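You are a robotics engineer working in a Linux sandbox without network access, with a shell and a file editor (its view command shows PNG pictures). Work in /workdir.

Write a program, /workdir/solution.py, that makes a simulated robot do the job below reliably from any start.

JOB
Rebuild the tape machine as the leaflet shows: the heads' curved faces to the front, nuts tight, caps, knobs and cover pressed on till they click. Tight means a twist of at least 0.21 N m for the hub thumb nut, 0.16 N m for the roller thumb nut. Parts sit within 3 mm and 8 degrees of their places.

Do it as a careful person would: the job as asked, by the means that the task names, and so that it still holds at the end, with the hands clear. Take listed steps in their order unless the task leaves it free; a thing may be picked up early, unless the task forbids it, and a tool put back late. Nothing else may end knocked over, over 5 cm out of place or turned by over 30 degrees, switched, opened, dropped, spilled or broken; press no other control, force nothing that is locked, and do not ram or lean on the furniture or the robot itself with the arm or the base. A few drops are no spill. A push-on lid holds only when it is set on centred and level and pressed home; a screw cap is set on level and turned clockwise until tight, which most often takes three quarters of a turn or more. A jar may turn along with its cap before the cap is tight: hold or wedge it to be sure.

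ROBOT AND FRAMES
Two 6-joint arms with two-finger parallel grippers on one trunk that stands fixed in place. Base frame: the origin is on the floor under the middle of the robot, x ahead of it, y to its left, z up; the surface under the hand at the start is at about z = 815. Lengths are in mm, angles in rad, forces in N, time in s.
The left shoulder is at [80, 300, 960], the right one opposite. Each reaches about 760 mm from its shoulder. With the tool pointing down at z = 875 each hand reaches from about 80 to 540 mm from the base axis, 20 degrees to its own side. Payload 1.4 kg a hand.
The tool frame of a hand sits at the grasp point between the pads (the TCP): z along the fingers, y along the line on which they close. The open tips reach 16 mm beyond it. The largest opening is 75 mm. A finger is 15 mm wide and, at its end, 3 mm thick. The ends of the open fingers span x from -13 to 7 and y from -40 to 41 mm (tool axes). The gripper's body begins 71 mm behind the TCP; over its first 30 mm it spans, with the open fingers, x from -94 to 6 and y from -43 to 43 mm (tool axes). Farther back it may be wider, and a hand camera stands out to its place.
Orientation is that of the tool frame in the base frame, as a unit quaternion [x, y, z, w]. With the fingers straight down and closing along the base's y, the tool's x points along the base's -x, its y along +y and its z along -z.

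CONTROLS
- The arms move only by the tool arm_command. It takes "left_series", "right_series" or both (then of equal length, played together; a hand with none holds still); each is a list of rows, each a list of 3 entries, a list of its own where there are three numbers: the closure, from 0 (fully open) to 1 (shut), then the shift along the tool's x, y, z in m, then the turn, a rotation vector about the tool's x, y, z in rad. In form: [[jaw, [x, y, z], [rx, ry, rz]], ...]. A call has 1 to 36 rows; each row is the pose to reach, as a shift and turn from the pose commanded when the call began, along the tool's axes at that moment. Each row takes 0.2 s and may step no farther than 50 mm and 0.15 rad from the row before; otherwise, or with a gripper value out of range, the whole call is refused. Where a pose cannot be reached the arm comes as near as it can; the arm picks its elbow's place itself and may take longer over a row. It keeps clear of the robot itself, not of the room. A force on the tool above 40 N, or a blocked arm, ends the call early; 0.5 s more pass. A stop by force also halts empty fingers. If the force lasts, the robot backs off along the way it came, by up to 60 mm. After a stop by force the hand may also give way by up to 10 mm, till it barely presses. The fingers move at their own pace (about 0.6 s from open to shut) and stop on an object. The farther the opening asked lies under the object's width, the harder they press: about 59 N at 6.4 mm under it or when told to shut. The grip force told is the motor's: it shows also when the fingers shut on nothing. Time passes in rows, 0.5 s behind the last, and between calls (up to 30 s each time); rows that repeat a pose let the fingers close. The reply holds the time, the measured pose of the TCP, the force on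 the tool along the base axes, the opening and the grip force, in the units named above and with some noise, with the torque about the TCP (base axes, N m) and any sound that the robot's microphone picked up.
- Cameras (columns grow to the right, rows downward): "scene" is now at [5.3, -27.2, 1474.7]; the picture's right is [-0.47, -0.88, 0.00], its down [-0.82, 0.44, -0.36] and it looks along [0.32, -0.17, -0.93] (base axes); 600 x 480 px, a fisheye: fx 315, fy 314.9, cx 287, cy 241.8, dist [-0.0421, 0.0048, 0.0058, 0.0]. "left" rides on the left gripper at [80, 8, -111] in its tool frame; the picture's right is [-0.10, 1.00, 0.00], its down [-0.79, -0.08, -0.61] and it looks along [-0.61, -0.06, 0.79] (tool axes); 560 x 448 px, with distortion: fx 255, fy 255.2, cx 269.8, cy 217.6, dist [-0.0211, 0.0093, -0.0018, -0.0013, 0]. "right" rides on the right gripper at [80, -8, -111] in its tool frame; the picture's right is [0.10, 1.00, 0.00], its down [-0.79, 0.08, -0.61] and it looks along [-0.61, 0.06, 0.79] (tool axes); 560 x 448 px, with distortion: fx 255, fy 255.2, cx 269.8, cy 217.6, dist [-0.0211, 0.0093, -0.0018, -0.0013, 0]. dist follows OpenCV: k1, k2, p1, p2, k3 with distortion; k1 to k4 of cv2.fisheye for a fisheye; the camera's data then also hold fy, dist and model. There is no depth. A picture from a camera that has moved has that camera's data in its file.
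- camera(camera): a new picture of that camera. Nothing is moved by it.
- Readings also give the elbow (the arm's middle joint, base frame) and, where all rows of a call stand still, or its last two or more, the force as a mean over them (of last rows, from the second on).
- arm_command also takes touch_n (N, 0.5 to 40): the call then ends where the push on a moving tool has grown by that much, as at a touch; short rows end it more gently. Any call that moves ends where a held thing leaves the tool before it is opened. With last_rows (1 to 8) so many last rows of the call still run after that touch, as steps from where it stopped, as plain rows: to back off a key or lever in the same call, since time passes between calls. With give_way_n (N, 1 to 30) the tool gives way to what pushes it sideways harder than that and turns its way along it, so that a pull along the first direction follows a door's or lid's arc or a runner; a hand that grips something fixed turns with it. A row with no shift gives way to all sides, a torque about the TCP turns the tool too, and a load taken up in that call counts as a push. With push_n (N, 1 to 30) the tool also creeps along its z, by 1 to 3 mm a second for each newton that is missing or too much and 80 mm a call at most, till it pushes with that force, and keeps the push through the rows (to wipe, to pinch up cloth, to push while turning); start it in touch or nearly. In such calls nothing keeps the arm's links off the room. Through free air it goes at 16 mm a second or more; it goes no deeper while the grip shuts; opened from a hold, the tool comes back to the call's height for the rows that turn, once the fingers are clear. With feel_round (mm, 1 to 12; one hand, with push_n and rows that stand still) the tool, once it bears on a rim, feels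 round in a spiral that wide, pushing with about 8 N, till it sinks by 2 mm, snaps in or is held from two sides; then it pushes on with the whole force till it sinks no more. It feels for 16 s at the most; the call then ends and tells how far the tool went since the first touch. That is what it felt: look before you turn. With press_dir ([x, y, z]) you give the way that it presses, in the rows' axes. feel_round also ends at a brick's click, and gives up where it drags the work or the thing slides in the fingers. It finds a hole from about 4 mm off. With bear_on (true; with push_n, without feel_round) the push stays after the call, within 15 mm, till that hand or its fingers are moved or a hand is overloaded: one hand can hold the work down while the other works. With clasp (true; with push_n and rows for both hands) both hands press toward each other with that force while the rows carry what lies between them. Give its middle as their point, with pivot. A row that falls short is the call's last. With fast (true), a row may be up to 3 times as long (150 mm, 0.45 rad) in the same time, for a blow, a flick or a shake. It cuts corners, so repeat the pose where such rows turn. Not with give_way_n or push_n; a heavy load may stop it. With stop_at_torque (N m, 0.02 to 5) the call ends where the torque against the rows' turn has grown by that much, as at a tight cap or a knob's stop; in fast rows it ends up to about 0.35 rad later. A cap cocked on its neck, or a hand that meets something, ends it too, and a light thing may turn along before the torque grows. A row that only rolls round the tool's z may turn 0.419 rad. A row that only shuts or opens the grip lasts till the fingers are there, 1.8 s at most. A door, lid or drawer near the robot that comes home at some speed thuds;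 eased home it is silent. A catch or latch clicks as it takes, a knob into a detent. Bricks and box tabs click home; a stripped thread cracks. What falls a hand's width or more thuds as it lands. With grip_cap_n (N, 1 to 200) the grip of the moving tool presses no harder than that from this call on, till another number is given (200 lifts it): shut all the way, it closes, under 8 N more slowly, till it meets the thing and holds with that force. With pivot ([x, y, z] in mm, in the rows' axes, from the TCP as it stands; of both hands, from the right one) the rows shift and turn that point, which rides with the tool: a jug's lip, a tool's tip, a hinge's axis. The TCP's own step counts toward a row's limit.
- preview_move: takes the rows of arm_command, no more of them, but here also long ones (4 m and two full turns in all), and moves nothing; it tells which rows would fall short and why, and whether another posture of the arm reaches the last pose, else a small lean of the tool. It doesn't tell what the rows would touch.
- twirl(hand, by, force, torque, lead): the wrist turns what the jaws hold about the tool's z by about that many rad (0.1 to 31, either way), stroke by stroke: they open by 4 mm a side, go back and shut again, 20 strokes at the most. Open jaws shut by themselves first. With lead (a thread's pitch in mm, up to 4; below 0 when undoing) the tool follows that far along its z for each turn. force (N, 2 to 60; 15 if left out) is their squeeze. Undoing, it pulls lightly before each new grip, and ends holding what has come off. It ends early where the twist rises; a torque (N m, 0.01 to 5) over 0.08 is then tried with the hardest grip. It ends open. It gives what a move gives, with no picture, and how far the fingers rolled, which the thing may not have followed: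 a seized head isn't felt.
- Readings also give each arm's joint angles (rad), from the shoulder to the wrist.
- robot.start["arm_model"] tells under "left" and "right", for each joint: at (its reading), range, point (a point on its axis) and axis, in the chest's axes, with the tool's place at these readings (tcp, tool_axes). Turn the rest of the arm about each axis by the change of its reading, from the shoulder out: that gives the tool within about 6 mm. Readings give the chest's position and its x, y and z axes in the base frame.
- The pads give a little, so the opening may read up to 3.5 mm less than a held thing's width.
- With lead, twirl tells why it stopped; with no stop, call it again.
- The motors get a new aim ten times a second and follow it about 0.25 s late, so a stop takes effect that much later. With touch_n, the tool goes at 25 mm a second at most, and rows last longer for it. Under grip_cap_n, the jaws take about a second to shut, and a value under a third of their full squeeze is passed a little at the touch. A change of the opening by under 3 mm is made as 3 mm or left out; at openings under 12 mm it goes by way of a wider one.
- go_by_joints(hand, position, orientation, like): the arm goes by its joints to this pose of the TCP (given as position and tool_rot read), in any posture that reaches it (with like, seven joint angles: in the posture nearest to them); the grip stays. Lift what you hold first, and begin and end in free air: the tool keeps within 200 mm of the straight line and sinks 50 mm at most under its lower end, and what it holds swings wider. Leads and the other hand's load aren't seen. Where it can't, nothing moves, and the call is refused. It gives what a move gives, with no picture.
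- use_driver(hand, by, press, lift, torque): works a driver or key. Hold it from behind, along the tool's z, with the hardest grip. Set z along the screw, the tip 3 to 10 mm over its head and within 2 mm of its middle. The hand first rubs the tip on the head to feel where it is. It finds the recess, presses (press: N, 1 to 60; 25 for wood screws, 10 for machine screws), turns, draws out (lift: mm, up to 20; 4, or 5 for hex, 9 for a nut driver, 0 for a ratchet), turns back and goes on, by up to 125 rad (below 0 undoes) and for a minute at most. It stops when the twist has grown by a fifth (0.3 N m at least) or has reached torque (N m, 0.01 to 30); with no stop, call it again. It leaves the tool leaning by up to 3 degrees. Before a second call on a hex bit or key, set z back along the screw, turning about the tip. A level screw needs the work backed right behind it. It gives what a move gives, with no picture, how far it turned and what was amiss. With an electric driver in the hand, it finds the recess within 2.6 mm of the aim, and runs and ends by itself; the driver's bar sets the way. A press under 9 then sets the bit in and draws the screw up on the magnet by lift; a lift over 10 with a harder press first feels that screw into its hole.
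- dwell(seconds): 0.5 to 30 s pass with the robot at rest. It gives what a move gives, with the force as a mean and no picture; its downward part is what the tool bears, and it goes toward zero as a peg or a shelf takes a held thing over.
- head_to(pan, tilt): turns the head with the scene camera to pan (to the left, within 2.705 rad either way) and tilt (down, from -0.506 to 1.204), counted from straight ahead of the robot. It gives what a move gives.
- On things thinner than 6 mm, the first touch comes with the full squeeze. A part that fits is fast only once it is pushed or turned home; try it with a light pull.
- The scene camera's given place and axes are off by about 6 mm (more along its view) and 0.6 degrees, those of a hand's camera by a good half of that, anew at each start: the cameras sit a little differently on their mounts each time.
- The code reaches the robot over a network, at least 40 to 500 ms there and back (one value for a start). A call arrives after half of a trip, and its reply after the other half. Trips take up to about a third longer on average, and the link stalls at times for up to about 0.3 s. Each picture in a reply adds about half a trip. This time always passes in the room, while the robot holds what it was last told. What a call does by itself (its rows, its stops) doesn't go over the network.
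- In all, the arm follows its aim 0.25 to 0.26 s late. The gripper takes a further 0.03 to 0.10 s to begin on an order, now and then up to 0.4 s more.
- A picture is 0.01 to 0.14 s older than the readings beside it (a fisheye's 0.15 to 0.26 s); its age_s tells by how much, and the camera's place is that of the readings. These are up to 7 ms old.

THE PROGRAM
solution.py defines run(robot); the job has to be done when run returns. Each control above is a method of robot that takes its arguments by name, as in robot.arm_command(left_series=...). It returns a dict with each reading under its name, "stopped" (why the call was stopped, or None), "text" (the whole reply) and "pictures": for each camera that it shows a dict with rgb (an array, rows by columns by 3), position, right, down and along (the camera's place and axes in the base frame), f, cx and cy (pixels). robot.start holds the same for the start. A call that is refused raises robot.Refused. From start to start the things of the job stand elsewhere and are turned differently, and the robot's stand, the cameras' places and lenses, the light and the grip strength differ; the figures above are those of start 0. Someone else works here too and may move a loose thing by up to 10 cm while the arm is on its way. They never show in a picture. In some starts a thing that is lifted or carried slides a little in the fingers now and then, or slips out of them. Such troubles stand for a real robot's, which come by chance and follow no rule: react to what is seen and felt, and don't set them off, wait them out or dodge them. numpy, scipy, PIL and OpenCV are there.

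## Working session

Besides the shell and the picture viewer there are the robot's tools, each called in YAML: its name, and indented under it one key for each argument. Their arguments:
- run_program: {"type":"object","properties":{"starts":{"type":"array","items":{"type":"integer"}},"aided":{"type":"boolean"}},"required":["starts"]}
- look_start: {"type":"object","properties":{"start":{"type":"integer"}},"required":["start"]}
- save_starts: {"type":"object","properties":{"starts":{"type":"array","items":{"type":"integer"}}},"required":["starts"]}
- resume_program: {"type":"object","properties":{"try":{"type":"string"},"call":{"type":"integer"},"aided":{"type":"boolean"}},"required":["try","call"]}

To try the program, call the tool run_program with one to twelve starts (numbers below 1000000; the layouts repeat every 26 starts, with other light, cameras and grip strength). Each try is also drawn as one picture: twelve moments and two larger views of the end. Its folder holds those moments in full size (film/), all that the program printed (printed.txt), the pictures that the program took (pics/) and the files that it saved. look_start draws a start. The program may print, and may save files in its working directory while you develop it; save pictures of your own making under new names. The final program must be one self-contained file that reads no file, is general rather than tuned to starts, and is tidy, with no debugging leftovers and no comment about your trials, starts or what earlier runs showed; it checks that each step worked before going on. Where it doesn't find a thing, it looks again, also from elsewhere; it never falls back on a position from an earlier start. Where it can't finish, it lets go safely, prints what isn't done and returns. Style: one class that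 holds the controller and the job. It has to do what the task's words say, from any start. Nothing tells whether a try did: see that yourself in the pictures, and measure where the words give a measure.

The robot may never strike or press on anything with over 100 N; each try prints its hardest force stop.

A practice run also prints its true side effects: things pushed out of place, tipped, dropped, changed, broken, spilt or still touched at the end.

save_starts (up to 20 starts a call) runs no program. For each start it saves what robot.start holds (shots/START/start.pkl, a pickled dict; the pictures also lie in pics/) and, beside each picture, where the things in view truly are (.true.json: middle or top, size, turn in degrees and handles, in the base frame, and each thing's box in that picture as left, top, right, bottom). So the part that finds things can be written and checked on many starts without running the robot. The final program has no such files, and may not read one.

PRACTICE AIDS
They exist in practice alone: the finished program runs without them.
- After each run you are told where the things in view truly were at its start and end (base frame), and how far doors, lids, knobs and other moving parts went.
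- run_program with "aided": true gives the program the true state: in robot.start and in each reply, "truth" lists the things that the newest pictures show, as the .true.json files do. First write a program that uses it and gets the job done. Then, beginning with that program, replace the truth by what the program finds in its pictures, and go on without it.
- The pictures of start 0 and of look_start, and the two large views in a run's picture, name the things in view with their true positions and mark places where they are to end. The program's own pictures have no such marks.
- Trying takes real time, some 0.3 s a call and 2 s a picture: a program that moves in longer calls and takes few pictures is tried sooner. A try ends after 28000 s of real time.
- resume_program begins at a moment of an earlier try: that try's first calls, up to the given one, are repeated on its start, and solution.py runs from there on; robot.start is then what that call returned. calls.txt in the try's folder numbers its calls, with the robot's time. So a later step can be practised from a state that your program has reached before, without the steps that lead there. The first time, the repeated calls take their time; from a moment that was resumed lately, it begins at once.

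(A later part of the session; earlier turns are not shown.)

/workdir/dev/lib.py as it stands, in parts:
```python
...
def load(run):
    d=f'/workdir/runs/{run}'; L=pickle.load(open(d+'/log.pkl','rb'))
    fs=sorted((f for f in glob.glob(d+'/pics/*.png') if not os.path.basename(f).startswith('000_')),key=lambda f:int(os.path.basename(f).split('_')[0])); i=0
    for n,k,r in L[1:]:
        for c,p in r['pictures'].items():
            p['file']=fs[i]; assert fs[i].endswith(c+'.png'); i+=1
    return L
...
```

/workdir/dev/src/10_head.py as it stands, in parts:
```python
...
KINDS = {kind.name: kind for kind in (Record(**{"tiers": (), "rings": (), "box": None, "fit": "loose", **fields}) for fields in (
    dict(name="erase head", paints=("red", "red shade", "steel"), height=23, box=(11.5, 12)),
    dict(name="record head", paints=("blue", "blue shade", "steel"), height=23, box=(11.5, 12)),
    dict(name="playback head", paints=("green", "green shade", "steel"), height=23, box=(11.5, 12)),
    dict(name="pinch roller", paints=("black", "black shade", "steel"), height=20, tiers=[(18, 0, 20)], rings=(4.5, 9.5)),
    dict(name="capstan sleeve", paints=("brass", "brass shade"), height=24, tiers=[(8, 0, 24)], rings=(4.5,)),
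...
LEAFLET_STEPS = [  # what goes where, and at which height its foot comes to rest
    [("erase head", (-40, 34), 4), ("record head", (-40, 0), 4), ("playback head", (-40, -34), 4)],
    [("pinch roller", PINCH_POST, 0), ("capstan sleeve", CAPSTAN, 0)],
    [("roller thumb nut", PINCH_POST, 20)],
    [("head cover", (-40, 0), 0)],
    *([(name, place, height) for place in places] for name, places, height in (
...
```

```bash
cd /workdir/dev; cat src/60_plan.py src/70_act.py build.py harness.py aid.py | cut -c1-260; cat e3.py
```

```text
    # ------------------------------------------------------------------------------------------------------ planning

    def solids(self, without=None, fixed=True):
        return self.fixtures * fixed + [solid for part in self.parts if part is not without and part.in_hand is None
                                        for solid in part_solids(part.kind, part.pose)]

    @staticmethod
    def clearance(arm, angles, opening, solids, load=None, most=12.0):
        """How near the arm, the hand and points that it carries come to any solid.  Fingertips may go nearer to tops."""
        tools, balls = true_tool(arm, angles), gripper_balls(opening)
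        fine, coarse = balls[balls[:, 3] == 0, :3], balls[balls[:, 3] > 0]
        points = carried(tools, fine) + np.outer(fine[:, 2] > -1, 3 * UP)
        if load is not None:
            points = np.concatenate([points, carried(tools, load)], -2)
        joints = carried(arm.base, arm_frames(arm, angles)[1])
        links = np.einsum("lj,njk->nlk", [[0, 1, 0, 0], [0, .6, .4, 0], [0, .3, .7, 0], [0, 0, 1, 0], [0, 0, 0, 1]], joints)
        gaps = distances(np.concatenate([carried(tools, coarse[:, :3]), links], -2), solids, most + 45)
        return np.min([distances(points, solids, most).min(-1), (gaps - np.r_[coarse[:, 3], [45] * 5]).min(-1),
                       body_room(arm, angles) - 1], 0)

    def grips(self, arm, kind, frame, solids, rise, picking):
        """The best way for a hand to have a part at a place, for each way of holding it.

        A hold is a pitch and, for a box, the side that it is taken from.  The hand must get away upward by rise.
        """
        headings = {"head cover": (np.pi / 2, -np.pi / 2)}.get(kind.name, (0.0, np.pi) if kind.box else HEADINGS)
        width, best = grip_width(kind), {}
        variants = [(0.0, 0.0, 14.0), (0.0, 0.0, 6.0)] if picking else [(0.0, 0.0, 6.0)]
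        if picking:
            variants += [(0.0, shift, 6.0) for shift in (-4.0, 4.0)] + [(lean, 0.0, 8.0) for lean in (-0.15, 0.15, -0.3, 0.3)]
        for lean, shift, spare in variants:
            heading, pitch = (a.ravel() for a in np.meshgrid(headings, PITCHES))
            tools = frame @ grasp_pose(kind, heading, pitch, lean, shift)
            angles, above = angles_for(arm, tools), angles_for(arm, raised(tools, rise))
            room = np.minimum(joint_room(arm, angles), joint_room(arm, above))
            costs = ((np.maximum(0.3 - room, 0) / 0.14) ** 2 + 2 * (pitch - 0.1) ** 2 + 0.15 * angles[:, 5] ** 2
                     + 14 * abs(lean) + 0.5 * abs(shift) + (picking and spare < 10))
            holds = [(round(float(h), 2) if kind.box else None, float(p)) for h, p in zip(heading, pitch)]
            open_ = np.flatnonzero((room > 0.04) & (costs < [best[hold].cost if hold in best else np.inf for hold in holds]))
            gaps = np.full(len(tools), 12.0)
            for share in (0.0, 1.0, 0.3, 0.6):
                if len(open_):
                    way = angles[open_] + share * (above - angles)[open_]
                    gaps[open_] = np.minimum(gaps[open_], self.clearance(arm, way, width + spare, solids))
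                    open_ = open_[gaps[open_] > 1.0]
            for i in open_:
                cost = costs[i] + (max(7 - gaps[i], 0) / 2.5) ** 2
                if holds[i] not in best or cost < best[holds[i]].cost:
                    best[holds[i]] = Record(arm=arm, cost=cost, tool=tools[i], opening=width + spare, gap=gaps[i],
                                            hold=holds[i], lean=lean, shift=shift, rise=rise, frame=frame)
        return best

    @staticmethod
    def best_transfer(picks, puts):
        """Of grips by hand and hold at two places, the cheapest pair that agrees in both."""
        pairs = [(pick.cost + puts[hand][hold].cost, pick, puts[hand][hold])
                 for hand in HANDS for hold, pick in picks[hand].items() if hold in puts[hand]]
        return min(pairs, key=lambda pair: pair[0], default=(np.inf, None, None))

    def free_spots(self, part, seat, solids):
        """Poses in which a part could wait on the panel or the table, the most handy first."""
        spots = np.vstack([plan_grid((-100, -170), (105, 171), 10, 0.0).reshape(-1, 3),
                           plan_grid((-240, -400), (100, 401), 20, TABLE).reshape(-1, 3)])
        radius = grip_width(part.kind) / 2
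        room = distances(spots + 2.5 * UP, [solid for solid in solids if solid[7] > 2 or TABLE < solid[7] < 0], 70)
        room = np.minimum(room, np.where(spots[:, 2] == 0, (DECK_HALF - (0, 12) - np.abs(spots[:, :2])).min(1) + 12,
                                         distances(spots + 5 * UP, self.fixtures[:1], 200) - 30)) - radius
        room[~self.on_table(spots, 60)] = 0
        reaches = [np.linalg.norm((spots - carried(arm.base, arm.foot[None]))[:, :2], axis=1) for arm in self.arms.values()]
        costs = (np.maximum(np.max(reaches, 0) - 440, 0) / 40 + np.maximum(30 - room, 0) / 6 + (spots[:, 2] < 0)
                 + np.linalg.norm(spots - seat[:3, 3], axis=1) / 300)
        chosen = []
        for i in np.argsort(costs):
            if room[i] > 12 and len(chosen) < 8 and all(np.linalg.norm(spots[i] - other) > 70 for other in chosen):
                chosen.append(spots[i])
        yaws = HEADINGS[::3] if part.kind.box else [0.0]
        frames = [pose(spot, about(2, yaw)) for spot in chosen for yaw in yaws]
        return [frame for frame in frames if distances(carried(frame, part_hull(part.kind)) + 2.5 * UP, [
            solid for solid in solids if solid[7] > frame[2, 3] + 2]).min() > 8
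            and (frame[2, 3] < 0 or (np.abs(carried(frame, part_hull(part.kind))[:, :2]) < DECK_HALF - (0, 13)).all())]

    def on_table(self, points, margin):
        return points[..., 0] > -240 + margin

    def plan_move(self, part, seat):
        """The grips for a part's next move: to its seat, or to a spot from which it can be taken there better."""
        kind, solids = part.kind, self.solids(without=part)

        def at(frame, rise, picking):
            return {hand: self.grips(arm, kind, frame, solids, rise, picking) for hand, arm in self.arms.items()}

        picks, seats = at(part.pose, kind.height + 15, True), at(seat, entry_height(seat) + 8, False)
        if kind.name == "head cover":
            for hand, grips in at(seat @ pose(axes=about(2, np.pi)), entry_height(seat) + 8, False).items():
                seats[hand].update({hold: grip for hold, grip in grips.items()
                                    if hold not in seats[hand] or grip.cost < seats[hand][hold].cost})
        cost, pick, put = self.best_transfer(picks, seats)
        plan = Record(cost=cost, pick=pick, put=put, final=True)
        least = sum(min([grip.cost for hand in HANDS for grip in grips[hand].values()], default=np.inf)
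                    for grips in (picks, seats))
        for frame in self.free_spots(part, seat, solids):
            if plan.cost <= least + RELAY_COST + (0 if plan.final else 2.5):
                break
            spot = at(frame, kind.height + 15, False)
            cost, pick, put = self.best_transfer(picks, spot)
            cost += self.best_transfer(spot, seats)[0] + RELAY_COST
            if cost < plan.cost:
                plan = Record(cost=cost, pick=pick, put=put, final=False)
        return plan

    def travel(self, arm, goal):
        """Take the tool to a pose through free air."""
        solids, here = self.solids(), self.aimed(arm)
        load = arm.load and carried(arm.load.in_hand, part_hull(arm.load.kind))
        opening = max(arm.jaw, arm.opening)
        ends = np.array([arm_angles(arm, arm.aim), angles_for(arm, goal)])
        end_gaps = self.clearance(arm, ends, opening, solids, load, 25)
        foot = carried(arm.base, arm.foot[None])[0]

        def way_up(tool, height, back):
            top = pose(unit((foot - tool[:3, 3]) * (1, 1, 0)) * back) @ raised(tool, max(0.0, height - tool[2, 3]))
            return np.clip(angles_for(arm, between(tool, top, np.linspace(0, 1, 13))), *(arm.limits + [[0.03], [-0.03]]))

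        best = (-np.inf, None, None)
        for height, back in ((TABLE, 0), (50, 0), (80, 0), (105, 0), (105, 40), (130, 0), (130, 60), (160, 0), (160, 100),
                             (200, 160), (250, 200)):
            up, down = way_up(here, height, back), way_up(goal, height, back)[::-1]
            path = np.vstack([up, np.linspace(up[-1], down[0], 30), down, ends[1]])
            places = true_tool(arm, path)[:, :3, 3]
            gaps = self.clearance(arm, path, opening, solids, load, 25)
            wanted = np.min([np.minimum(gap - 1 + 0.15 * np.linalg.norm((places - end[:3, 3])[:, :2], axis=1), 20)
                             for gap, end in zip(end_gaps, (here, goal))], 0)
            if (gaps - wanted).min() > best[0]:
                best = ((gaps - wanted).min(), path, gaps)
            if best[0] >= 0:
                break
        shortfall, path, gaps = best
        if shortfall < 0 and gaps.min() < min(2.0, end_gaps.min() - 1):
            raise Trouble("there is no free way for the hand")
        reply, arm.offset = self.follow(arm, path, np.clip(2.5 * gaps, 12, 45)), np.eye(4)
        if reply["stopped"]:
            raise Trouble("the hand met something on its way")

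    @staticmethod
    def aimed(arm):
        """Where the tool would truly be if the arm stood just as it was last told."""
        return true_tool(arm, arm_angles(arm, arm.aim))

    # ------------------------------------------------------------------------------------------------ moving one part

    def shift(self, arm, tool, goal, pace=12.0, **options):
        """Move so that the tool, which truly stands at one pose, comes to another."""
        return self.move_straight(arm, goal @ inverse(tool) @ self.aimed(arm), pace, **options)

    def settle(self, arm, goal, tolerance=0.7, pace=12.0):
        for _ in range(4):
            miss = to_twist(inverse(self.tool(arm)) @ goal)
            if np.linalg.norm(miss[:3]) < tolerance and np.linalg.norm(miss[3:]) < 0.02:
                return
            if self.shift(arm, self.tool(arm), goal, pace)["stopped"]:
                raise Trouble("the hand met something")

    def measure(self, view, part, spread=4.0):
        """Fit a standing part's place to a picture."""
        kind, frame, solids = part.kind, part.pose, self.solids(without=part)
        edges = part_edges(kind, (inverse(frame) @ view.pose)[:3, 3])
        edges = edges[unblocked(carried(frame, edges[:, :3]), view.pose[:3, 3], solids, first=6)]

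        def frame_for(values):
            return frame @ pose(values[..., :3], about(2, values[..., 3]))

        spreads = np.diag([spread, spread, 0.5 if view.located else 2.0, 0.15 if kind.box else 1e-3]) ** 2
        fit = fit_edges(view, lambda eye: edges, frame_for, spreads, reaches=(10, 7, 5, 3, 2, 2))
        fit.pose = frame_for(fit.values)
        return fit

    def measure_held(self, view, part):
        """Fit a held part's pose in the hand to a picture."""
        kind, middle = part.kind, pose(part.kind.height / 2 * UP)
        frame = view.tool @ part.in_hand @ middle

        def frame_for(values):
            return frame @ from_twist(values) @ inverse(middle)

        spreads = np.diag([2.5, 2.5, 2.0, 0.05, 0.05, 0.05 if kind.box else 1e-3]) ** 2
        fit = fit_edges(view, lambda eye: part_edges(kind, eye), frame_for, spreads, hidden=0 * view.hidden,
                        reaches=(10, 7, 5, 3, 2, 2))
        fit.pose = frame_for(fit.values)
        return fit

    def use(self, arm):
        for other in self.arms.values():
            if other is not arm:
                self.park(other)

    def park(self, arm):
        goal = self.parking_angles(arm)
        if np.abs(arm.angles - goal).max() > 0.1:
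            self.travel(arm, true_tool(arm, goal))
import sys,glob,os
d=os.path.dirname(os.path.abspath(__file__))
def source(): return ''.join(open(f).read() for f in sorted(glob.glob(d+'/src/*.py')))
if __name__=='__main__':
    s=source()
    if len(sys.argv)>1: s+=open(d+'/harness.py').read()+''.join(open(f).read() for f in sys.argv[1:])
    compile(s,'solution.py','exec'); open(d+'/../solution.py','w').write(s)

# ===== practice harness (not part of the final program) =====
import pickle, time, traceback
np.set_printoptions(precision=2, suppress=True, linewidth=200)
class Logged:
    def __init__(s, robot):
        s.r, s.start, s.Refused, s.log, s.t = robot, robot.start, robot.Refused, [], 0
        s.add('start', {}, robot.start)
    def add(s, n, k, r):
        r = dict(r); r['pictures'] = {c: {**p, 'rgb': None} for c, p in r.get('pictures', {}).items()}
        s.t = r.get('time', s.t); s.last = r
        s.log.append((n, k, r))
    def __getattr__(s, n):
        def f(**k):
            r = getattr(s.r, n)(**k); s.add(n, k, r); return r
        return f
    def save(s):
        pickle.dump(s.log, open('log.pkl', 'wb'))
_out = []
def say(*a):
    _out.append(' '.join(str(x) for x in a))
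def run(robot):
    lg = Logged(robot)
    try:
        experiment(lg)
    except Exception:
        say(traceback.format_exc()); print(traceback.format_exc()[-400:])
    finally:
        lg.save(); open('out.txt', 'w').write('\n'.join(_out) + '\n')
LAYOUTS={0: ((425.0, -225.0), [('reel table', 605.0, 68.0, -28.0), ('hub adaptor', 612.0, -172.0, 7.0), ('guide roller', 621.0, 226.0, 146.0), ('reel table', 520.0, -666.0, 110.0), ('guide roller', 508.0, -557.0, 87.0), ('erase head', 471.0, 115.0, -110.0), ('
def aided_setup(J,robot):
    T=robot.start['truth']
    n=max(LAYOUTS,key=lambda n:sum(any(t['name']==u[0] and abs(t['centre'][0]-u[1])+abs(t['centre'][1]-u[2])<4 for u in LAYOUTS[n][1]) for t in T))
    d,T=LAYOUTS[n]; d=(d[0]-1,d[1]-3); J.true_deck=np.r_[d,815.]; say('layout',n,d)
    for name,x,y,yaw in T:
        F=pose((x-d[0],y-d[1],TABLE),about(2,np.radians(yaw+90)))
        if name in KINDS: J.parts.append(Record(kind=KINDS[name],pose=F,in_hand=None,seated=False))
        if name=='leaflet':
            for k in range(5):
                c=F[:3,3]+F[:3,0]*(k*12.); J.fixtures.append(block(*c[:2],96-k*12,210,TABLE,TABLE+53*(k+1),heading_of(F)))
def truth_of(J,robot,name,near):
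    c=[t for t in robot.last.get('truth',[]) if t['name']==name]
    if not c: return None
    t=min(c,key=lambda t:np.linalg.norm(t['centre']-J.true_deck-near))
    return (np.array(t['centre'])-J.true_deck-(0,0,KINDS[name].height/2)-near),t['yaw'],t['tilt']
def warm_up(J,a):
    f=carried(a.base,a.foot[None])[0]; az=np.arctan2(-f[1],-f[0]); dist=np.hypot(*f[:2])
    for (r,sw,z,pitch,turn) in [(min(dist,480),az,150,.3,0),(min(dist-30,440),az,120,.1,-.7*a.side),(min(dist-60,400),az,120,-0.1,.7*a.side)]:
        p=np.r_[f[:2]+r*np.array([np.cos(sw),np.sin(sw)]),z]
        for k in range(10):
            q=angles_for(a,pose(p,tool_axes(sw+turn,pitch+k*.06)))
            if joint_room(a,q)>0.03: break
        J.move_joints(a,q); v=J.look(a); say(a.hand,v.fit and (v.fit.hits,v.fit.seen),len(a.finger_sightings))
def experiment(robot):
    J=TapeMachineJob(robot)
    for a in J.arms.values(): J.move_joints(a,J.parking_angles(a))
    J.find_deck(); aided_setup(J,robot)
    for a in J.arms.values():
        warm_up(J,a); say(a.errors[16:22])
        # touch test
        for pitch in (0.1,):
            g=pose((-90,0,15+12),tool_axes(-0.4*a.side,pitch)); a.jaw=0
            J.travel(a,g); J.look(a); J.settle(a,g)
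            for k in range(8):
                J.move_straight(a,raised(J.aimed(a),-(8 if k==0 else 1.5)),6); t=J.tool(a)
                say(' touch',k,'aim',J.aimed(a)[2,3].round(1),'tip',carried(t,np.array([[6.65,0,15],[-8.65,0,15]]))[:,2],a.force)
            v=J.look(a); say(' tip by camera',carried(v.tool,np.array([[6.65,0,15],[-8.65,0,15]]))[:,2])
            J.move_straight(a,raised(g,30))
        a.jaw=75; J.park(a)
    for step in LEAFLET_STEPS:
        for name,place,z in step:
            if name=='head cover': return
            seat=pose((*place,z)); p=min([p for p in J.parts if p.kind.name==name and not p.seated],key=lambda p:np.linalg.norm(p.pose[:3,3]-seat[:3,3]))
            pl=J.plan_move(p,seat); say('==',name,robot.t,len(robot.log),pl.final,pl.pick and (pl.pick.arm.hand,pl.pick.hold,pl.pick.gap,pl.put.gap))
            if not pl.pick or not pl.final: continue
            a=pl.pick.arm; J.use(a); a.jaw=pl.pick.opening
            J.travel(a,raised(pl.pick.tool,pl.pick.rise)); v=J.look(a); f=J.measure(v,p)
            say(' measure',v.located,f.values,f.hits,f.seen)
            g=f.pose@inverse(p.pose)@pl.pick.tool; p.pose=f.pose
            J.settle(a,raised(g,pl.pick.rise),1.0)
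            J.shift(a,J.tool(a),g); say(' down miss',(J.tool(a)-g)[:3,3],'aim-tool',(J.aimed(a)-J.tool(a))[:3,3]); J.settle(a,g,1.0)
            v=J.look(a); f=J.measure(v,p,2); say(' again',v.located,f.values,f.hits,f.seen,(v.tool-g)[:3,3])
            r=J.set_jaw(a,0); say(' grip',a.opening,r[a.hand+'_grip_force'],r['stopped'])
            p.in_hand=inverse(J.tool(a))@p.pose; a.load=p
            J.move_straight(a,raised(J.aimed(a),pl.pick.rise))
            H=entry_height(seat)
            J.travel(a,raised(pl.put.tool,H+6)); seat=pl.put.frame
            if not p.kind.box: p.in_hand=p.in_hand@pose(axes=about(2,-heading_of(J.tool(a)@p.in_hand)))
            for k in range(4):
                v=J.look(a); f=J.measure_held(v,p); p.in_hand=inverse(v.tool)@f.pose
                if not p.kind.box: seat=pose(seat[:3,3],about(2,heading_of(f.pose)))
                e=to_twist(inverse(raised(seat,H+4))@f.pose)
                say(' held',v.fit and (v.fit.hits,v.fit.seen),f.values,f.hits,f.seen,'sd',np.sqrt(np.diag(f.spread))[:3],'err',e,truth_of(J,robot,name,f.pose[:3,3]))
                if np.hypot(*e[:2])<0.5 and np.linalg.norm(e[3:])<0.02: break
                J.settle(a,raised(seat,H+4)@inverse(p.in_hand),0.4)
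            for h in (H-4,H/2-3,-2):
                r=J.move_straight(a,raised(J.aimed(a),h-(J.tool(a)@p.in_hand)[2,3]+seat[2,3]),6)
                say(' down',h,((J.tool(a)@p.in_hand)-seat)[:3,3],a.force,r['stopped'],r['text'].split('\n')[-1][:0],[k for k in r if 'sound' in k])
                if (J.tool(a)@p.in_hand)[2,3]-seat[2,3]>h+4: break
            v=J.look(a); f=J.measure_held(v,p); say(' seated',f.values,(f.pose-seat)[:3,3],truth_of(J,robot,name,seat[:3,3]))
            J.set_jaw(a,pl.put.opening); p.in_hand=None; a.load=None; p.pose=seat; p.seated=True
            J.move_straight(a,raised(J.aimed(a),H+25)); v=J.look(a); f=J.measure(v,p,2); say(' after',f.values,f.hits,f.seen,truth_of(J,robot,name,seat[:3,3]))
```

```bash
cd /workdir/dev; cat lib.py views.py simplan.py show.py mont.py t21.py t22.py; cat e2.py
```

```text
"""offline: the program's code, plus replay of logged runs"""
import build,pickle,glob,json,os
exec(compile(build.source(),'src','exec'))
np.set_printoptions(precision=2,suppress=True,linewidth=200)
def save(n,rgb): cv2.imwrite(n,np.ascontiguousarray(np.clip(rgb,0,255).astype(np.uint8)[...,::-1]))
def load(run):
    d=f'/workdir/runs/{run}'; L=pickle.load(open(d+'/log.pkl','rb'))
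    fs=sorted((f for f in glob.glob(d+'/pics/*.png') if not os.path.basename(f).startswith('000_')),key=lambda f:int(os.path.basename(f).split('_')[0])); i=0
    for n,k,r in L[1:]:
        for c,p in r['pictures'].items():
            p['file']=fs[i]; assert fs[i].endswith(c+'.png'); i+=1
    return L
def rgb(p): return cv2.imread(p['file'])[...,::-1]
class Refused(Exception): pass
class Replay:
    Refused=Refused
    def __init__(s,run): s.L=load(run); s.start=s.L[0][2]; s.i=0; s.t=0; s.log=[]
    def __getattr__(s,n):
        def f(**k):
            s.i+=1
            if s.i>=len(s.L): raise EOFError
            m,kk,r=s.L[s.i]
            if m!=n: raise EOFError(f'diverged at {s.i}: {m} vs {n}')
            s.t=r.get('time',s.t); s.last=r
            return {**r,'pictures':{c:{**p,'rgb':rgb(p)} for c,p in r['pictures'].items()}}
        return f
def grid(ims,cols):
    H=max(i.shape[0] for i in ims);W=max(i.shape[1] for i in ims)
    M=np.zeros((-(-len(ims)//cols)*H,cols*W,3),np.uint8)
    for k,i in enumerate(ims): M[k//cols*H:k//cols*H+i.shape[0],k%cols*W:k%cols*W+i.shape[1]]=np.clip(i,0,255)
    return M
def cached(n):
    C=pickle.load(open(f'/workdir/dev/cache/{n}.pkl','rb'))
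    C['views']=[Record(**{**w,'image':w['image'].astype(np.float32),'hidden':w['hidden'].astype(np.uint8)}) for w in C['views']]
    C['arms']={h:Record(**a) for h,a in C['arms'].items()}
    return Record(**C)
def crop(v,p,half_mm,size=200,rot=None):
    """crop round a 3D point"""
    c=project(v,np.array([p],float))[0]; dist=np.linalg.norm(v.pose[:3,3]-p); s=half_mm/dist*v.focal[0]/(size/2)
    if rot is None: rot=not v.fisheye
    g=(np.arange(size)-size/2+.5)*s*(-1 if rot else 1)
    m=np.stack(np.broadcast_arrays(c[0]+g[None],c[1]+g[:,None]),-1).astype(np.float32)
    im=cv2.remap(v.image,m[...,0],m[...,1],cv2.INTER_CUBIC)
    return im,(lambda q:(project(v,q)-c)/s*(-1 if rot else 1)+size/2-.5)
from truth import *
def survey_views(n):
    """all views of the e2 survey with calibrated poses"""
    R=Replay(run_of(n)); J=TapeMachineJob(R); J.things_in_the_way=lambda v:[]
    V=[]; tp=J.take_picture
    def take(c):
        v=tp(c); v.camera=c; v.opening=J.arms[c].opening if c!='scene' else None; V.append(v); return v
    J.take_picture=take
    g=dict(globals()); g['say']=lambda *a:None; g['TapeMachineJob']=lambda r:J
    exec(open('e2.py').read(),g); g['experiment'](R)
    for v in V:
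        if v.camera=='scene':
            if not v.located: J.locate(v,np.diag([8]*3+[0.015]*3)**2)
        elif not v.located:
            v.pose=J.camera_pose(v.arm,v.angles,v.arm.errors); v.tool=true_tool(v.arm,v.angles)
    return J,V
if __name__=='__main__':
    import sys
    A=pickle.load(open('layouts.pkl','rb'))
    os.makedirs('cache',exist_ok=True)
    for n in map(int,sys.argv[1:]):
        J,V=survey_views(n)
        k=[t for t in A[n] if 'record key' in t['name']][0]['centre']; d=np.array((k[0]+125,k[1]+141,815))
        T=[dict(t,centre=np.array(t['centre'])-d) for t in A[n] if 'key' not in t['name']]
        out=[]
        for v in V:
            w=dict(vars(v)); w['image']=v.image.astype(np.uint8); w['arm']=None; w['hidden']=v.hidden.astype(bool); w.pop('fit',None); out.append(w)
        pickle.dump(dict(views=out,truth=T,deck=d,arms={h:vars(a) for h,a in J.arms.items()}),open(f'cache/{n}.pkl','wb'))
        print(n,''.join('+' if v.located else '-' for v in V))
from lib import *
import sys,time
def setup(n):
    C=pickle.load(open(f'cache/{n}.pkl','rb')); C.pop('views'); C=Record(**C)
    J=TapeMachineJob.__new__(TapeMachineJob)
    J.arms={h:Record(**a) for h,a in C.arms.items()}
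    J.fixtures=machine_solids()+[block(0,0,2000,2000,TABLE-100,TABLE),block(-C.deck[0],-C.deck[1],147,420,-17,40)]
    J.parts=[]
    for t in C.truth:
        F=pose(np.r_[t['centre'][:2],TABLE],about(2,np.radians(t['yaw']+90)))
        if t['name'] in KINDS: J.parts.append(Record(kind=KINDS[t['name']],pose=F,in_hand=None,seated=False))
        if t['name']=='leaflet':
            for k in range(5):
                c=F[:3,3]+F[:3,0]*(k*12.); J.fixtures.append(block(*c[:2],96-k*12,210,TABLE,TABLE+53*(k+1),heading_of(F)))
    return J
if __name__=='__main__':
  for n in map(int,sys.argv[1:]):
    J=setup(n); t0=time.time(); out=[]; relays=0
    if n==0: print(J.arms['left'].limits)
    for step in LEAFLET_STEPS:
        for name,place,z in step:
            seat=pose((*place,z)); c=[p for p in J.parts if p.kind.name==name and not p.seated]
            if not c: continue
            p=min(c,key=lambda p:np.linalg.norm(p.pose[:3,3]-seat[:3,3]))
            for k in range(3):
                pl=J.plan_move(p,seat)
                if pl.pick is None: out.append(f'FAIL {name} {p.pose[:2,3].astype(int)}'); break
                if pl.cost>13 or min(pl.pick.gap,pl.put.gap)<2.5: out.append(f'{name} {p.pose[:2,3].astype(int)} c{pl.cost:.0f} p{pl.pick.hold[1]} l{pl.pick.lean} s{pl.pick.shift} g{pl.pick.gap:.1f}/{pl.put.gap:.1f}')
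                p.pose=pl.put.frame
                if pl.final: break
                relays+=1
            p.pose=seat; p.seated=True
    print(n,f'{time.time()-t0:.0f}s relays {relays}:','; '.join(out),flush=True)
from lib import *
import sys
L=pickle.load(open(f'/workdir/runs/{sys.argv[1]}/log.pkl','rb'))
for i in range(int(sys.argv[2]),int(sys.argv[3])+1):
    n,k,r=L[i]; h='left' if 'left_series' in k or k.get('hand')=='left' else 'right'
    extra=[l for l in r['text'].split('\n') if not any(l.startswith(p) for p in('time','left_','right_','chest','head pan','truth'))]
    print(i,n,{a:(len(b) if 'series' in a else b) for a,b in k.items()},r.get('time'),r.get(h+'_position'),r.get(h+'_contact_force'),r.get(h+'_moment'),r.get(h+'_gripper_width'),r['stopped'],' | '.join(extra)[:int(sys.argv[4]) if len(sys.argv)>4 else 300])
import sys,cv2,numpy as np
# usage: mont.py out cols scale rot files...
out,cols,scale,r=sys.argv[1],int(sys.argv[2]),float(sys.argv[3]),int(sys.argv[4])
ims=[]
for f in sys.argv[5:]:
    im=cv2.imread(f)
    if r: im=im[::-1,::-1]
    im=cv2.resize(im,None,fx=scale,fy=scale,interpolation=cv2.INTER_CUBIC if scale>1 else cv2.INTER_AREA)
    cv2.putText(im,f.split('/')[-1][:-4],(3,12),0,0.4,(0,255,255),1)
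    ims.append(im)
H=max(i.shape[0] for i in ims);W=max(i.shape[1] for i in ims)
rows=-(-len(ims)//cols)
M=np.zeros((rows*H,cols*W,3),np.uint8)
for k,i in enumerate(ims): M[k//cols*H:k//cols*H+i.shape[0],k%cols*W:k%cols*W+i.shape[1]]=i
cv2.imwrite(out,M)
from lib import *
import collections
R=collections.defaultdict(list); N=list(PAINTS); rng=np.random.default_rng(0)
for n in range(0,24):
    C=cached(n); S=machine_solids()
    T=[(KINDS[t['name']],pose(np.r_[t['centre'][:2],TABLE],about(2,np.radians(t['yaw']+90)))) for t in C.truth if t['name'] in KINDS]
    PS=[s for k,F in T for s in part_solids(k,F)]
    for vi,v in enumerate(C.views):
        if not v.located or (v.fisheye and vi>2): continue
        e=v.pose[:3,3]
        g=plan_grid((-190,-520),(200,520),9,TABLE).reshape(-1,3); g=g[in_sight(v,g)]; g=g[unblocked(g,e,S+PS,margin=5,step=8)&(g[:,0]>165-C.deck[0])]
        if len(g)<300: continue
        col=sample(v.image,project(v,g)[None])[0]; ref=np.median(col,0)
        R['table',v.fisheye].append(tones(col[rng.integers(len(col),size=40)],ref))
        for k,F in T:
            hull=carried(F,part_hull(k))
            if (not v.fisheye and np.linalg.norm(e-F[:3,3])>480) or not in_sight(v,hull).all() or not unblocked(hull,e,S).all() or F[0,3]+C.deck[0]<200: continue
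            f=part_faces(k); P=carried(F,f[:,:3]); w=((f[:,3:6]@F[:3,:3].T)*unit(e-P)).sum(1)*f[:,6]
            c=tones(sample(v.image,project(v,P)[None])[0],ref)
            for p in set(f[:,7]):
                m=(f[:,7]==p)&(w>0.25*f[:,6])
                if m.sum()>=2: R[N[int(p)],v.fisheye].append(c[m][rng.choice(m.sum(),4,p=w[m]/w[m].sum())])
for k in sorted(R):
    r=np.vstack(R[k]); q=np.percentile(r,[10,50,90],axis=0); print(f'{k[0]:13s}',int(k[1]),'%5d'%len(r),' '.join('[%5.2f %5.2f %5.2f]'%tuple(q[:,i]) for i in range(3)))
pickle.dump(dict(R),open('tones.pkl','wb'))
from lib import *
ims=[]
for n in (0,2,10,16,19,23):
    C=cached(n); v=C.views[0]
    g=plan_grid((-300,-700),(600,700),3,TABLE); im=sample(v.image,project(v,g))
    ref=np.median(im[60:150,20:-20].reshape(-1,3),0); t=tones(im,ref)
    fg=1-np.exp(-((t/(0.6,0.12,0.06))**2).sum(-1)/2)
    out=np.ascontiguousarray(np.where(fg[...,None]>0.7,im,im*.3).astype(np.uint8))
    for tt in C.truth:
        if tt['name']=='leaflet':
            pts=np.array([(a*tt['size'][0]/2,b*tt['size'][1]/2,0) for a,b in((1,1),(1,-1),(-1,-1),(-1,1))])@about(2,np.radians(tt['yaw'])).T+tt['centre']
            cv2.polylines(out,[((pts[:,:2]-(-300,-700))/3)[:,::-1].astype(np.int32)],True,(255,0,255))
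    ims.append(out[::-1,::-1])
save('/tmp/a.png',grid(ims,3))
def experiment(robot):
    J=TapeMachineJob(robot); J.things_in_the_way=lambda v:[]
    for a in J.arms.values(): J.move_joints(a,J.parking_angles(a))
    v=J.find_deck(); say(J.deck[:3,3],heading_of(J.deck))
    for pan in (0.55,-0.55): J.look_with_head(pan,0.95)
    J.look_with_head(0,-0.5)
    for a in J.arms.values():
        f=carried(a.base,a.foot[None])[0]; az=np.arctan2(-f[1],-f[0]); dist=np.hypot(*f[:2])
        for (r,sw,z,pitch,turn),op in zip([(300,0.5*a.side,170,0.0,0),(430,0.45*a.side,150,0.15,0),(430,0,130,0.1,0),(500,az,150,.35,0),(min(dist-30,440),az,110,.1,-.6*a.side),(min(dist-60,400),az,110,-0.1,.6*a.side),(280,az-0.3*a.side,150,-.2,0)],(75,75,75,75,40,0,75)):
            p=np.r_[f[:2]+r*np.array([np.cos(sw),np.sin(sw)]),z]
            for k in range(10):
                q=angles_for(a,pose(p,tool_axes(sw+turn,pitch+k*.06)))
                if joint_room(a,q)>0.03: break
            else: say('unreachable',p); continue
            a.jaw=op
            J.move_joints(a,q); before=J.tool(a)
            v=J.look(a); d=to_twist(inverse(before)@v.tool)
            say(a.hand,robot.t,'pred err',d[:3],d[3:]*57,v.fit and (v.fit.hits,v.fit.seen))
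        say(a.errors/ARM_ERRORS)
        J.move_joints(a,J.parking_angles(a)); J.look(a)
    for pan in (1.3,-1.3): J.look_with_head(pan,0.5)
```

View /workdir/start0/pics/000_scene.png

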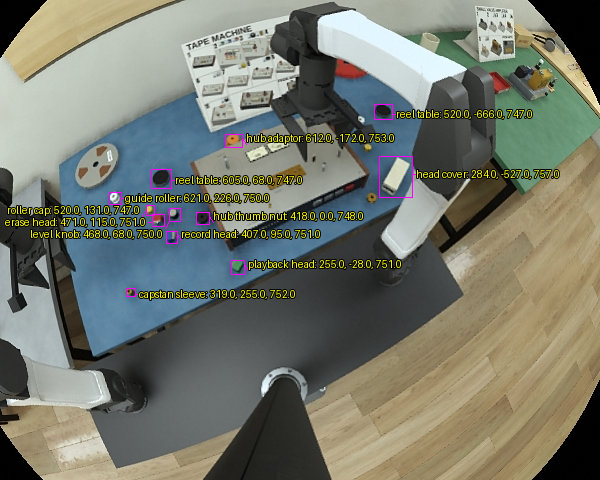

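```bash
cd /workdir; ls runs | head -100 | tr '\n' ' '; ls runs/012_start12 runs/012_start12/film; ls pics shots | head -50 | tr '\n' ' '; df -h . | tail -1
```

```text
003_start1 004_start0 005_start0 006_start0 007_start0 007_start1 007_start10 007_start11 007_start2 007_start3 007_start4 007_start5 007_start6 007_start7 007_start8 007_start9 008_start2 008_start28 009_start2 010_start12 010_start13 010_start14 010_start15 010_start16 010_start17 010_start18 010_start19 010_start20 010_start21 010_start22 010_start23 011_start0 011_start1 011_start10 011_start11 011_start2 011_start3 011_start4 011_start5 011_start6 011_start7 011_start8 011_start9 012_start12 012_start18 013_start2 014_start9 runs/012_start12:
calls.txt
film
film.png
log.pkl
out.txt
pics
printed.txt
solution.py

runs/012_start12/film:
00_0s.png
01_16s.png
02_35s.png
03_57s.png
04_74s.png
05_94s.png
06_120s.png
07_142s.png
08_168s.png
09_199s.png
10_235s.png
11_265s.png
pics:  shots: 0 1 10 11 12 13 14 15 16 17 18 19 2 20 21 22 23 24 25 26 27 3 4 5 6 7 8 9 /dev/vda        252G  2.4G   79G   3% /
```

```bash
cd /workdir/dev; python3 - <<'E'
import pickle,numpy as np
for n in range(24):
    C=pickle.load(open(f'cache/{n}.pkl','rb')); d=C['deck']
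    r=[min(np.hypot(d[0]+p[0]-60,d[1]+p[1]-s) for s in(300,-300)) for p in((55,115),(55,-115),(-66,-94))]
    print(n,d[:2],np.round(r),len(C['truth']))
E
export OMP_NUM_THREADS=1; (python3 simplan.py $(seq 0 11) > /tmp/p1.txt &  python3 simplan.py $(seq 12 23) > /tmp/p2.txt; wait); cat /tmp/p1.txt /tmp/p2.txt
```

```text
0 [ 424. -228.] [459. 421. 299.] 20
1 [ 474. -278.] [489. 478. 355.] 20
2 [ 324. -128.] [429. 324. 213.] 22
3 [524.  22.] [544. 559. 459.] 20
4 [474.  72.] [482. 535. 445.] 21
5 [424. 172.] [419. 484. 372.] 21
6 [374.  22.] [403. 423. 337.] 22
7 [474. -28.] [515. 495. 391.] 20
8 [474.  22.] [497. 513. 416.] 21
9 [524. -28.] [561. 542. 436.] 19
10 [374.  72.] [386. 450. 373.] 22
11 [424.  22.] [450. 467. 375.] 22
12 [424. -78.] [495. 432. 324.] 22
13 [424. 122.] [424. 511. 403.] 22
14 [474.  22.] [497. 513. 416.] 21
15 [424.  22.] [450. 467. 375.] 21
16 [ 524. -128.] [593. 522. 406.] 20
17 [474. 122.] [473. 553. 442.] 21
18 [424.  72.] [434. 492. 408.] 22
19 [474. 222.] [470. 507. 388.] 21
20 [374. -28.] [426. 401. 305.] 22
21 [ 424. -228.] [459. 421. 299.] 22
22 [424.  72.] [434. 492. 408.] 22
23 [524.  72.] [531. 579. 485.] 20
[[-3.02 -1.54 -0.21 -4.44 -1.54 -2.06]
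 [ 2.58  2.06  2.81 -1.37  1.54  2.06]]
0 4s relays 0: playback head [-169  200] c13 p0.7 l-0.3 s0.0 g4.5/1.6
1 4s relays 0: hub thumb nut [ 142 -209] c7 p0.3 l-0.15 s0.0 g2.1/6.0
2 4s relays 0: FAIL playback head [-30 221]; FAIL capstan sleeve [-155  142]
3 5s relays 1: record head [-146  128] c22 p-0.1 l0.3 s0.0 g1.4/10.0
4 4s relays 0: 
5 4s relays 1: playback head [-116  218] c19 p0.1 l0.3 s0.0 g1.5/10.0
6 4s relays 0: FAIL record head [-152  173]
7 4s relays 0: 
8 4s relays 1: 
9 4s relays 1: FAIL reel table [167 -43]
10 4s relays 0: FAIL head cover [-160 -326]; FAIL guide roller [-144  -11]
11 4s relays 0: FAIL erase head [-119  216]; pinch roller [175 -56] c8 p0.4 l-0.15 s0.0 g1.9/7.0
12 4s relays 0: 
13 4s relays 0: 
14 4s relays 0: 
15 4s relays 0: pinch roller [-144  -90] c7 p0.0 l0.0 s0.0 g1.3/7.0
16 4s relays 0: 
17 4s relays 0: 
18 5s relays 1: FAIL record head [-165  189]
19 4s relays 1: FAIL pinch roller [153  64]; reel table [ 181 -152] c12 p0.7 l-0.3 s0.0 g1.5/5.0
20 4s relays 0: FAIL record head [-80 216]
21 4s relays 1: FAIL playback head [-101  223]; capstan sleeve [-130   33] c19 p-0.2 l-0.3 s0.0 g1.8/8.1
22 4s relays 1: 
23 4s relays 0: capstan sleeve [-83 208] c13 p-0.2 l0.0 s4.0 g1.3/3.5; FAIL reel table [187  19]
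```

```bash
cd /workdir; cat runs/012_start12/out.txt | cut -c1-220 | head -70
```

```text
layout 12 (425.0, -75.0)
left (424, 428) 1
left (336, 342) 2
left (313, 314) 3
[ 2.93 -2.54 -2.17  0.   -0.    0.  ]
 touch 0 aim 19.1 tip [7.03 8.67] [ 3.  -1.4  0.6]
 touch 1 aim 17.6 tip [5.34 6.94] [ 0.7 -0.4  0.5]
 touch 2 aim 16.1 tip [2.65 4.2 ] [-1.6  3.6  0.3]
 touch 3 aim 14.6 tip [2.35 3.89] [-1.1  1.5  0.9]
 touch 4 aim 13.1 tip [2.15 3.72] [ 0.8 -1.   2.1]
 touch 5 aim 11.6 tip [2.25 3.79] [ 1.4 -2.1  3.3]
 touch 6 aim 10.1 tip [2.15 3.69] [ 2.2 -2.5  3.3]
 touch 7 aim 8.6 tip [2.15 3.69] [ 3.2 -4.2  3.6]
 tip by camera [1.83 3.39]
right (409, 415) 1
right (356, 360) 2
right (399, 405) 3
[ 3.98 -2.13 -0.16 -0.    0.    0.  ]
 touch 0 aim 20.4 tip [7.11 8.75] [2.9 4.  0. ]
 touch 1 aim 18.9 tip [5.24 6.84] [-0.3  0.2  0.2]
 touch 2 aim 17.4 tip [3.43 5.06] [0.1 0.8 1.9]
 touch 3 aim 15.9 tip [2.3 3.9] [ 0.3 -0.5  0.8]
 touch 4 aim 14.4 tip [1.66 3.29] [0.2 0.  1.6]
 touch 5 aim 12.9 tip [1.66 3.29] [1.1 0.8 2.9]
 touch 6 aim 11.4 tip [1.46 3.09] [1.7 0.8 3.1]
 touch 7 aim 9.9 tip [1.46 3.09] [0.5 1.  4.4]
 tip by camera [2.15 3.78]
== erase head 88.5 50 True ('left', (0.0, 0.1), np.float64(10.999984422348895), np.float64(7.541153394780014))
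 measure False [ 3.31 -3.46 -5.16  0.01] 76 86
 down miss [1.56 0.4  3.11] aim-tool [-0.44 -1.05 -1.4 ]
 again False [ 0.45  0.03 -1.07 -0.01] 72 76 [ 0.05 -0.53 -0.98]
 grip 23.2 59.9 None
 held (253, 260) [ 1.86  0.39 -1.7   0.02 -0.01  0.  ] 68 87 sd [0.4  0.12 0.44] err [ 1.48  1.57  0.08  0.02 -0.    0.01] (array([-0.48, -3.57,  6.42]), -90.0, 0)
 held (249, 257) [ 0.17  0.05 -0.1   0.   -0.    0.01] 67 87 sd [0.41 0.13 0.46] err [-0.61 -1.55 -0.   -0.   -0.    0.  ] (array([-1.39, -3.45,  6.5 ]), -91.0, 1)
 held (244, 254) [-0.06  0.13  0.08  0.    0.   -0.  ] 67 87 sd [0.41 0.14 0.46] err [-0.2   0.41 -1.03  0.01  0.01  0.  ] (array([-0.8 , -3.41,  6.53]), -91.0, 1)
 down 4.0 [ 1.1  -1.47  8.6 ] [ 8.4 -7.7  0.2] None  []
 seated [ 0.05  0.01 -0.03 -0.   -0.    0.  ] [ 1.19 -0.97  7.31] (array([ 0. , -4. , 14.5]), -91.0, 1)
 after [-3.23  1.6  -0.1  -0.04] 30 85 (array([53. , -2. ,  0.5]), -90.0, 180)
== record head 130.3 79 True ('left', (0.0, 0.2), np.float64(10.999998752392358), np.float64(2.899990222195889))
 measure False [-3.91  2.16 -5.03 -0.  ] 70 86
 down miss [ 0.64  0.18 -1.18] aim-tool [-0.15  0.01 -1.18]
 again False [ 0.97 -0.12 -0.79 -0.  ] 61 74 [0.24 0.1  0.42]
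 grip 23.2 59.8 None
 held (254, 272) [ 1.36  0.62 -1.01  0.02  0.03  0.01] 68 87 sd [0.45 0.1  0.43] err [0.3  0.39 0.38 0.02 0.04 0.01] (array([-0.3 , -3.39,  6.12]), -90.0, 1)
 held (262, 282) [-0.03 -0.1  -0.01 -0.01  0.    0.  ] 71 87 sd [0.46 0.1  0.4 ] err [ 0.09 -1.04  3.36 -0.01 -0.    0.01] (array([-1.09, -2.96,  6.14]), -91.0, 2)
 held (256, 276) [ 0.05 -0.03 -0.05 -0.01  0.   -0.01] 70 87 sd [0.49 0.12 0.42] err [ 0.35 -0.94 -1.23 -0.01  0.   -0.01] (array([-1.35, -3.06,  6.73]), -91.0, 2)
 held (261, 279) [ 0.04 -0.05 -0.05 -0.01  0.   -0.  ] 69 87 sd [0.48 0.12 0.41] err [-0.73 -0.6  -0.23 -0.    0.   -0.  ] (array([-1.27, -3.4 ,  6.73]), -91.0, 1)
 down 4.0 [-1.45  0.94  4.83] [ 1.5 -2.2  0. ] None  []
 down 1.0 [-1.14  0.83  2.03] [ 0.5 -0.6  0.5] None  []
 down -2 [-1.23  0.65  0.23] [ 1.5 -1.7  1.3] None  []
 seated [-0.07  0.1   0.08  0.    0.    0.  ] [-1.68  0.14 -0.02] (array([-2. , -3. ,  6.5]), -91.0, 1)
 after [-1.25 -0.1  -0.32 -0.01] 62 86 (array([-2. , -3. ,  5.5]), -91.0, 0)
== playback head 184.2 117 True ('left', (0.0, 0.3), np.float64(8.688936273317049), np.float64(2.900186199167674))
 measure True [-6.2   3.57 -0.35  0.  ] 59 87
 down miss [-0.5  0.   0. ] aim-tool [ 0.53  0.31 -2.6 ]
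 again True [-1.92  0.11 -0.47 -0.  ] 45 88 [-0.46 -0.98 -2.05]
 grip 23.0 59.3 None
 held (221, 271) [-0.79  0.36  2.09 -0.04 -0.08 -0.05] 46 88 sd [0.75 0.15 0.51] err [-1.67  0.09  7.9  -0.03 -0.07 -0.05] (array([ 3.67, -3.09, -6.4 ]), -91.0, 2)
 held (247, 273) [-1.25  0.58  3.35  0.03 -0.1  -0.01] 38 86 sd [0.74 0.15 0.58] err [-1.19  0.36 11.8  -0.01 -0.12 -0.01] (array([  4.19,  -5.36, -10.3 ]), -88.0, 5)
 held None [-0.61 -0.36  2.15  0.   -0.07  0.1 ] 39 107 sd [0.54 0.1  0.61] err [-5.05  6.25  8.61 -0.05 -0.1   0.12] (array([ 9.05, -8.25, -6.11]), -86.0, 10)
 held (110, 152) [ 1.66 -1.24 -7.08  0.03  0.1  -0.  ] 47 107 sd [0.55 0.11 0.61] err [-65.86  58.51 -10.86   0.15   0.27  -0.01] (array([ 5.86, -6.51,  1.36]), -95.0, 9)
 down 4.0 [-27.91  53.08   4.09] [-8.5 11.7 16.2] None  []
 down 1.0 [-27.9   52.88   4.09] [-4.7  7.1 18.5] None  []
 down -2 [-27.92  52.7    3.7 ] [-8.3  9.9 18. ] None  []
 seated [ 3.88 -0.97 -3.62  0.01 -0.15 -0.03] [-25.98  58.06   1.02] (array([-24. ,  53. ,   4.5]), -95.0, 21)
 after [-4.52  0.93 -0.26 -0.11] 13 60 (array([-37. ,  35. ,   0.5]), -107.0, 0)
== pinch roller 236.8 152 True ('right', (None, -0.2), np.float64(4.168567075819257), np.float64(7.001107166874135))
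 measure True [-2.28 -2.44 -0.33  0.  ] 77 133
 down miss [-0.86 -1.36 61.04] aim-tool [   0.36    4.02 -191.54]
 again True [ 0.12 -0.3  -0.28 -0.  ] 74 133 [-2.05 -1.93 60.9 ]
```

```bash
cd /workdir/dev; python3 - <<'E'
from lib import *
import collections
need=collections.Counter(n for s in LEAFLET_STEPS for n,_,_ in s)
for n in range(24):
    C=pickle.load(open(f'cache/{n}.pkl','rb')); c=collections.Counter(t['name'] for t in C['truth'])
    print(n,dict(need-c),dict(c-need) if n<2 else '', 'behind:',[(t['name'][:8],*map(int,t['centre'][:2])) for t in C['truth'] if t['name'] in KINDS and t['centre'][0]>125 and abs(t['centre'][1])<230])
a=C['arms']['left']; print(a['links'],a['hand_offset'],a['foot'],a['shoulder'])
E
```

```text
0 {} {'leaflet': 1} behind: [('hub adap', 188, 56), ('hub adap', 155, -37)]
1 {} {'leaflet': 1} behind: [('reel tab', 180, 92), ('hub adap', 181, -42), ('hub thum', 142, -209)]
2 {}  behind: [('reel tab', 188, 48), ('reel tab', 189, -94)]
3 {}  behind: []
4 {}  behind: []
5 {'guide roller': 1}  behind: [('reel tab', 144, 229)]
6 {}  behind: []
7 {}  behind: [('hub adap', 198, -190)]
8 {}  behind: []
9 {'guide roller': 1}  behind: [('guide ro', 205, -216), ('reel tab', 167, -43)]
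10 {}  behind: []
11 {}  behind: [('reel tab', 185, 60), ('guide ro', 191, 214), ('pinch ro', 175, -56)]
12 {}  behind: [('guide ro', 205, 46), ('guide ro', 214, -53), ('hub thum', 142, 221)]
13 {}  behind: []
14 {}  behind: [('reel tab', 176, -181)]
15 {}  behind: [('reel tab', 173, 91)]
16 {}  behind: []
17 {}  behind: [('reel tab', 182, 133)]
18 {}  behind: [('reel tab', 204, 147), ('guide ro', 166, 219), ('reel tab', 212, 2)]
19 {}  behind: [('reel tab', 181, -152), ('reel tab', 174, 161), ('pinch ro', 153, 64)]
20 {}  behind: [('guide ro', 183, -178)]
21 {}  behind: [('hub thum', 176, 169), ('hub adap', 160, -92)]
22 {}  behind: [('pinch ro', 184, -146)]
23 {}  behind: [('reel tab', 187, 19)]
[263.99 252.25  73.99] [ 43.96   0.01 166.26] [ 60.  299.9 959.9] 20.041207548448764
```

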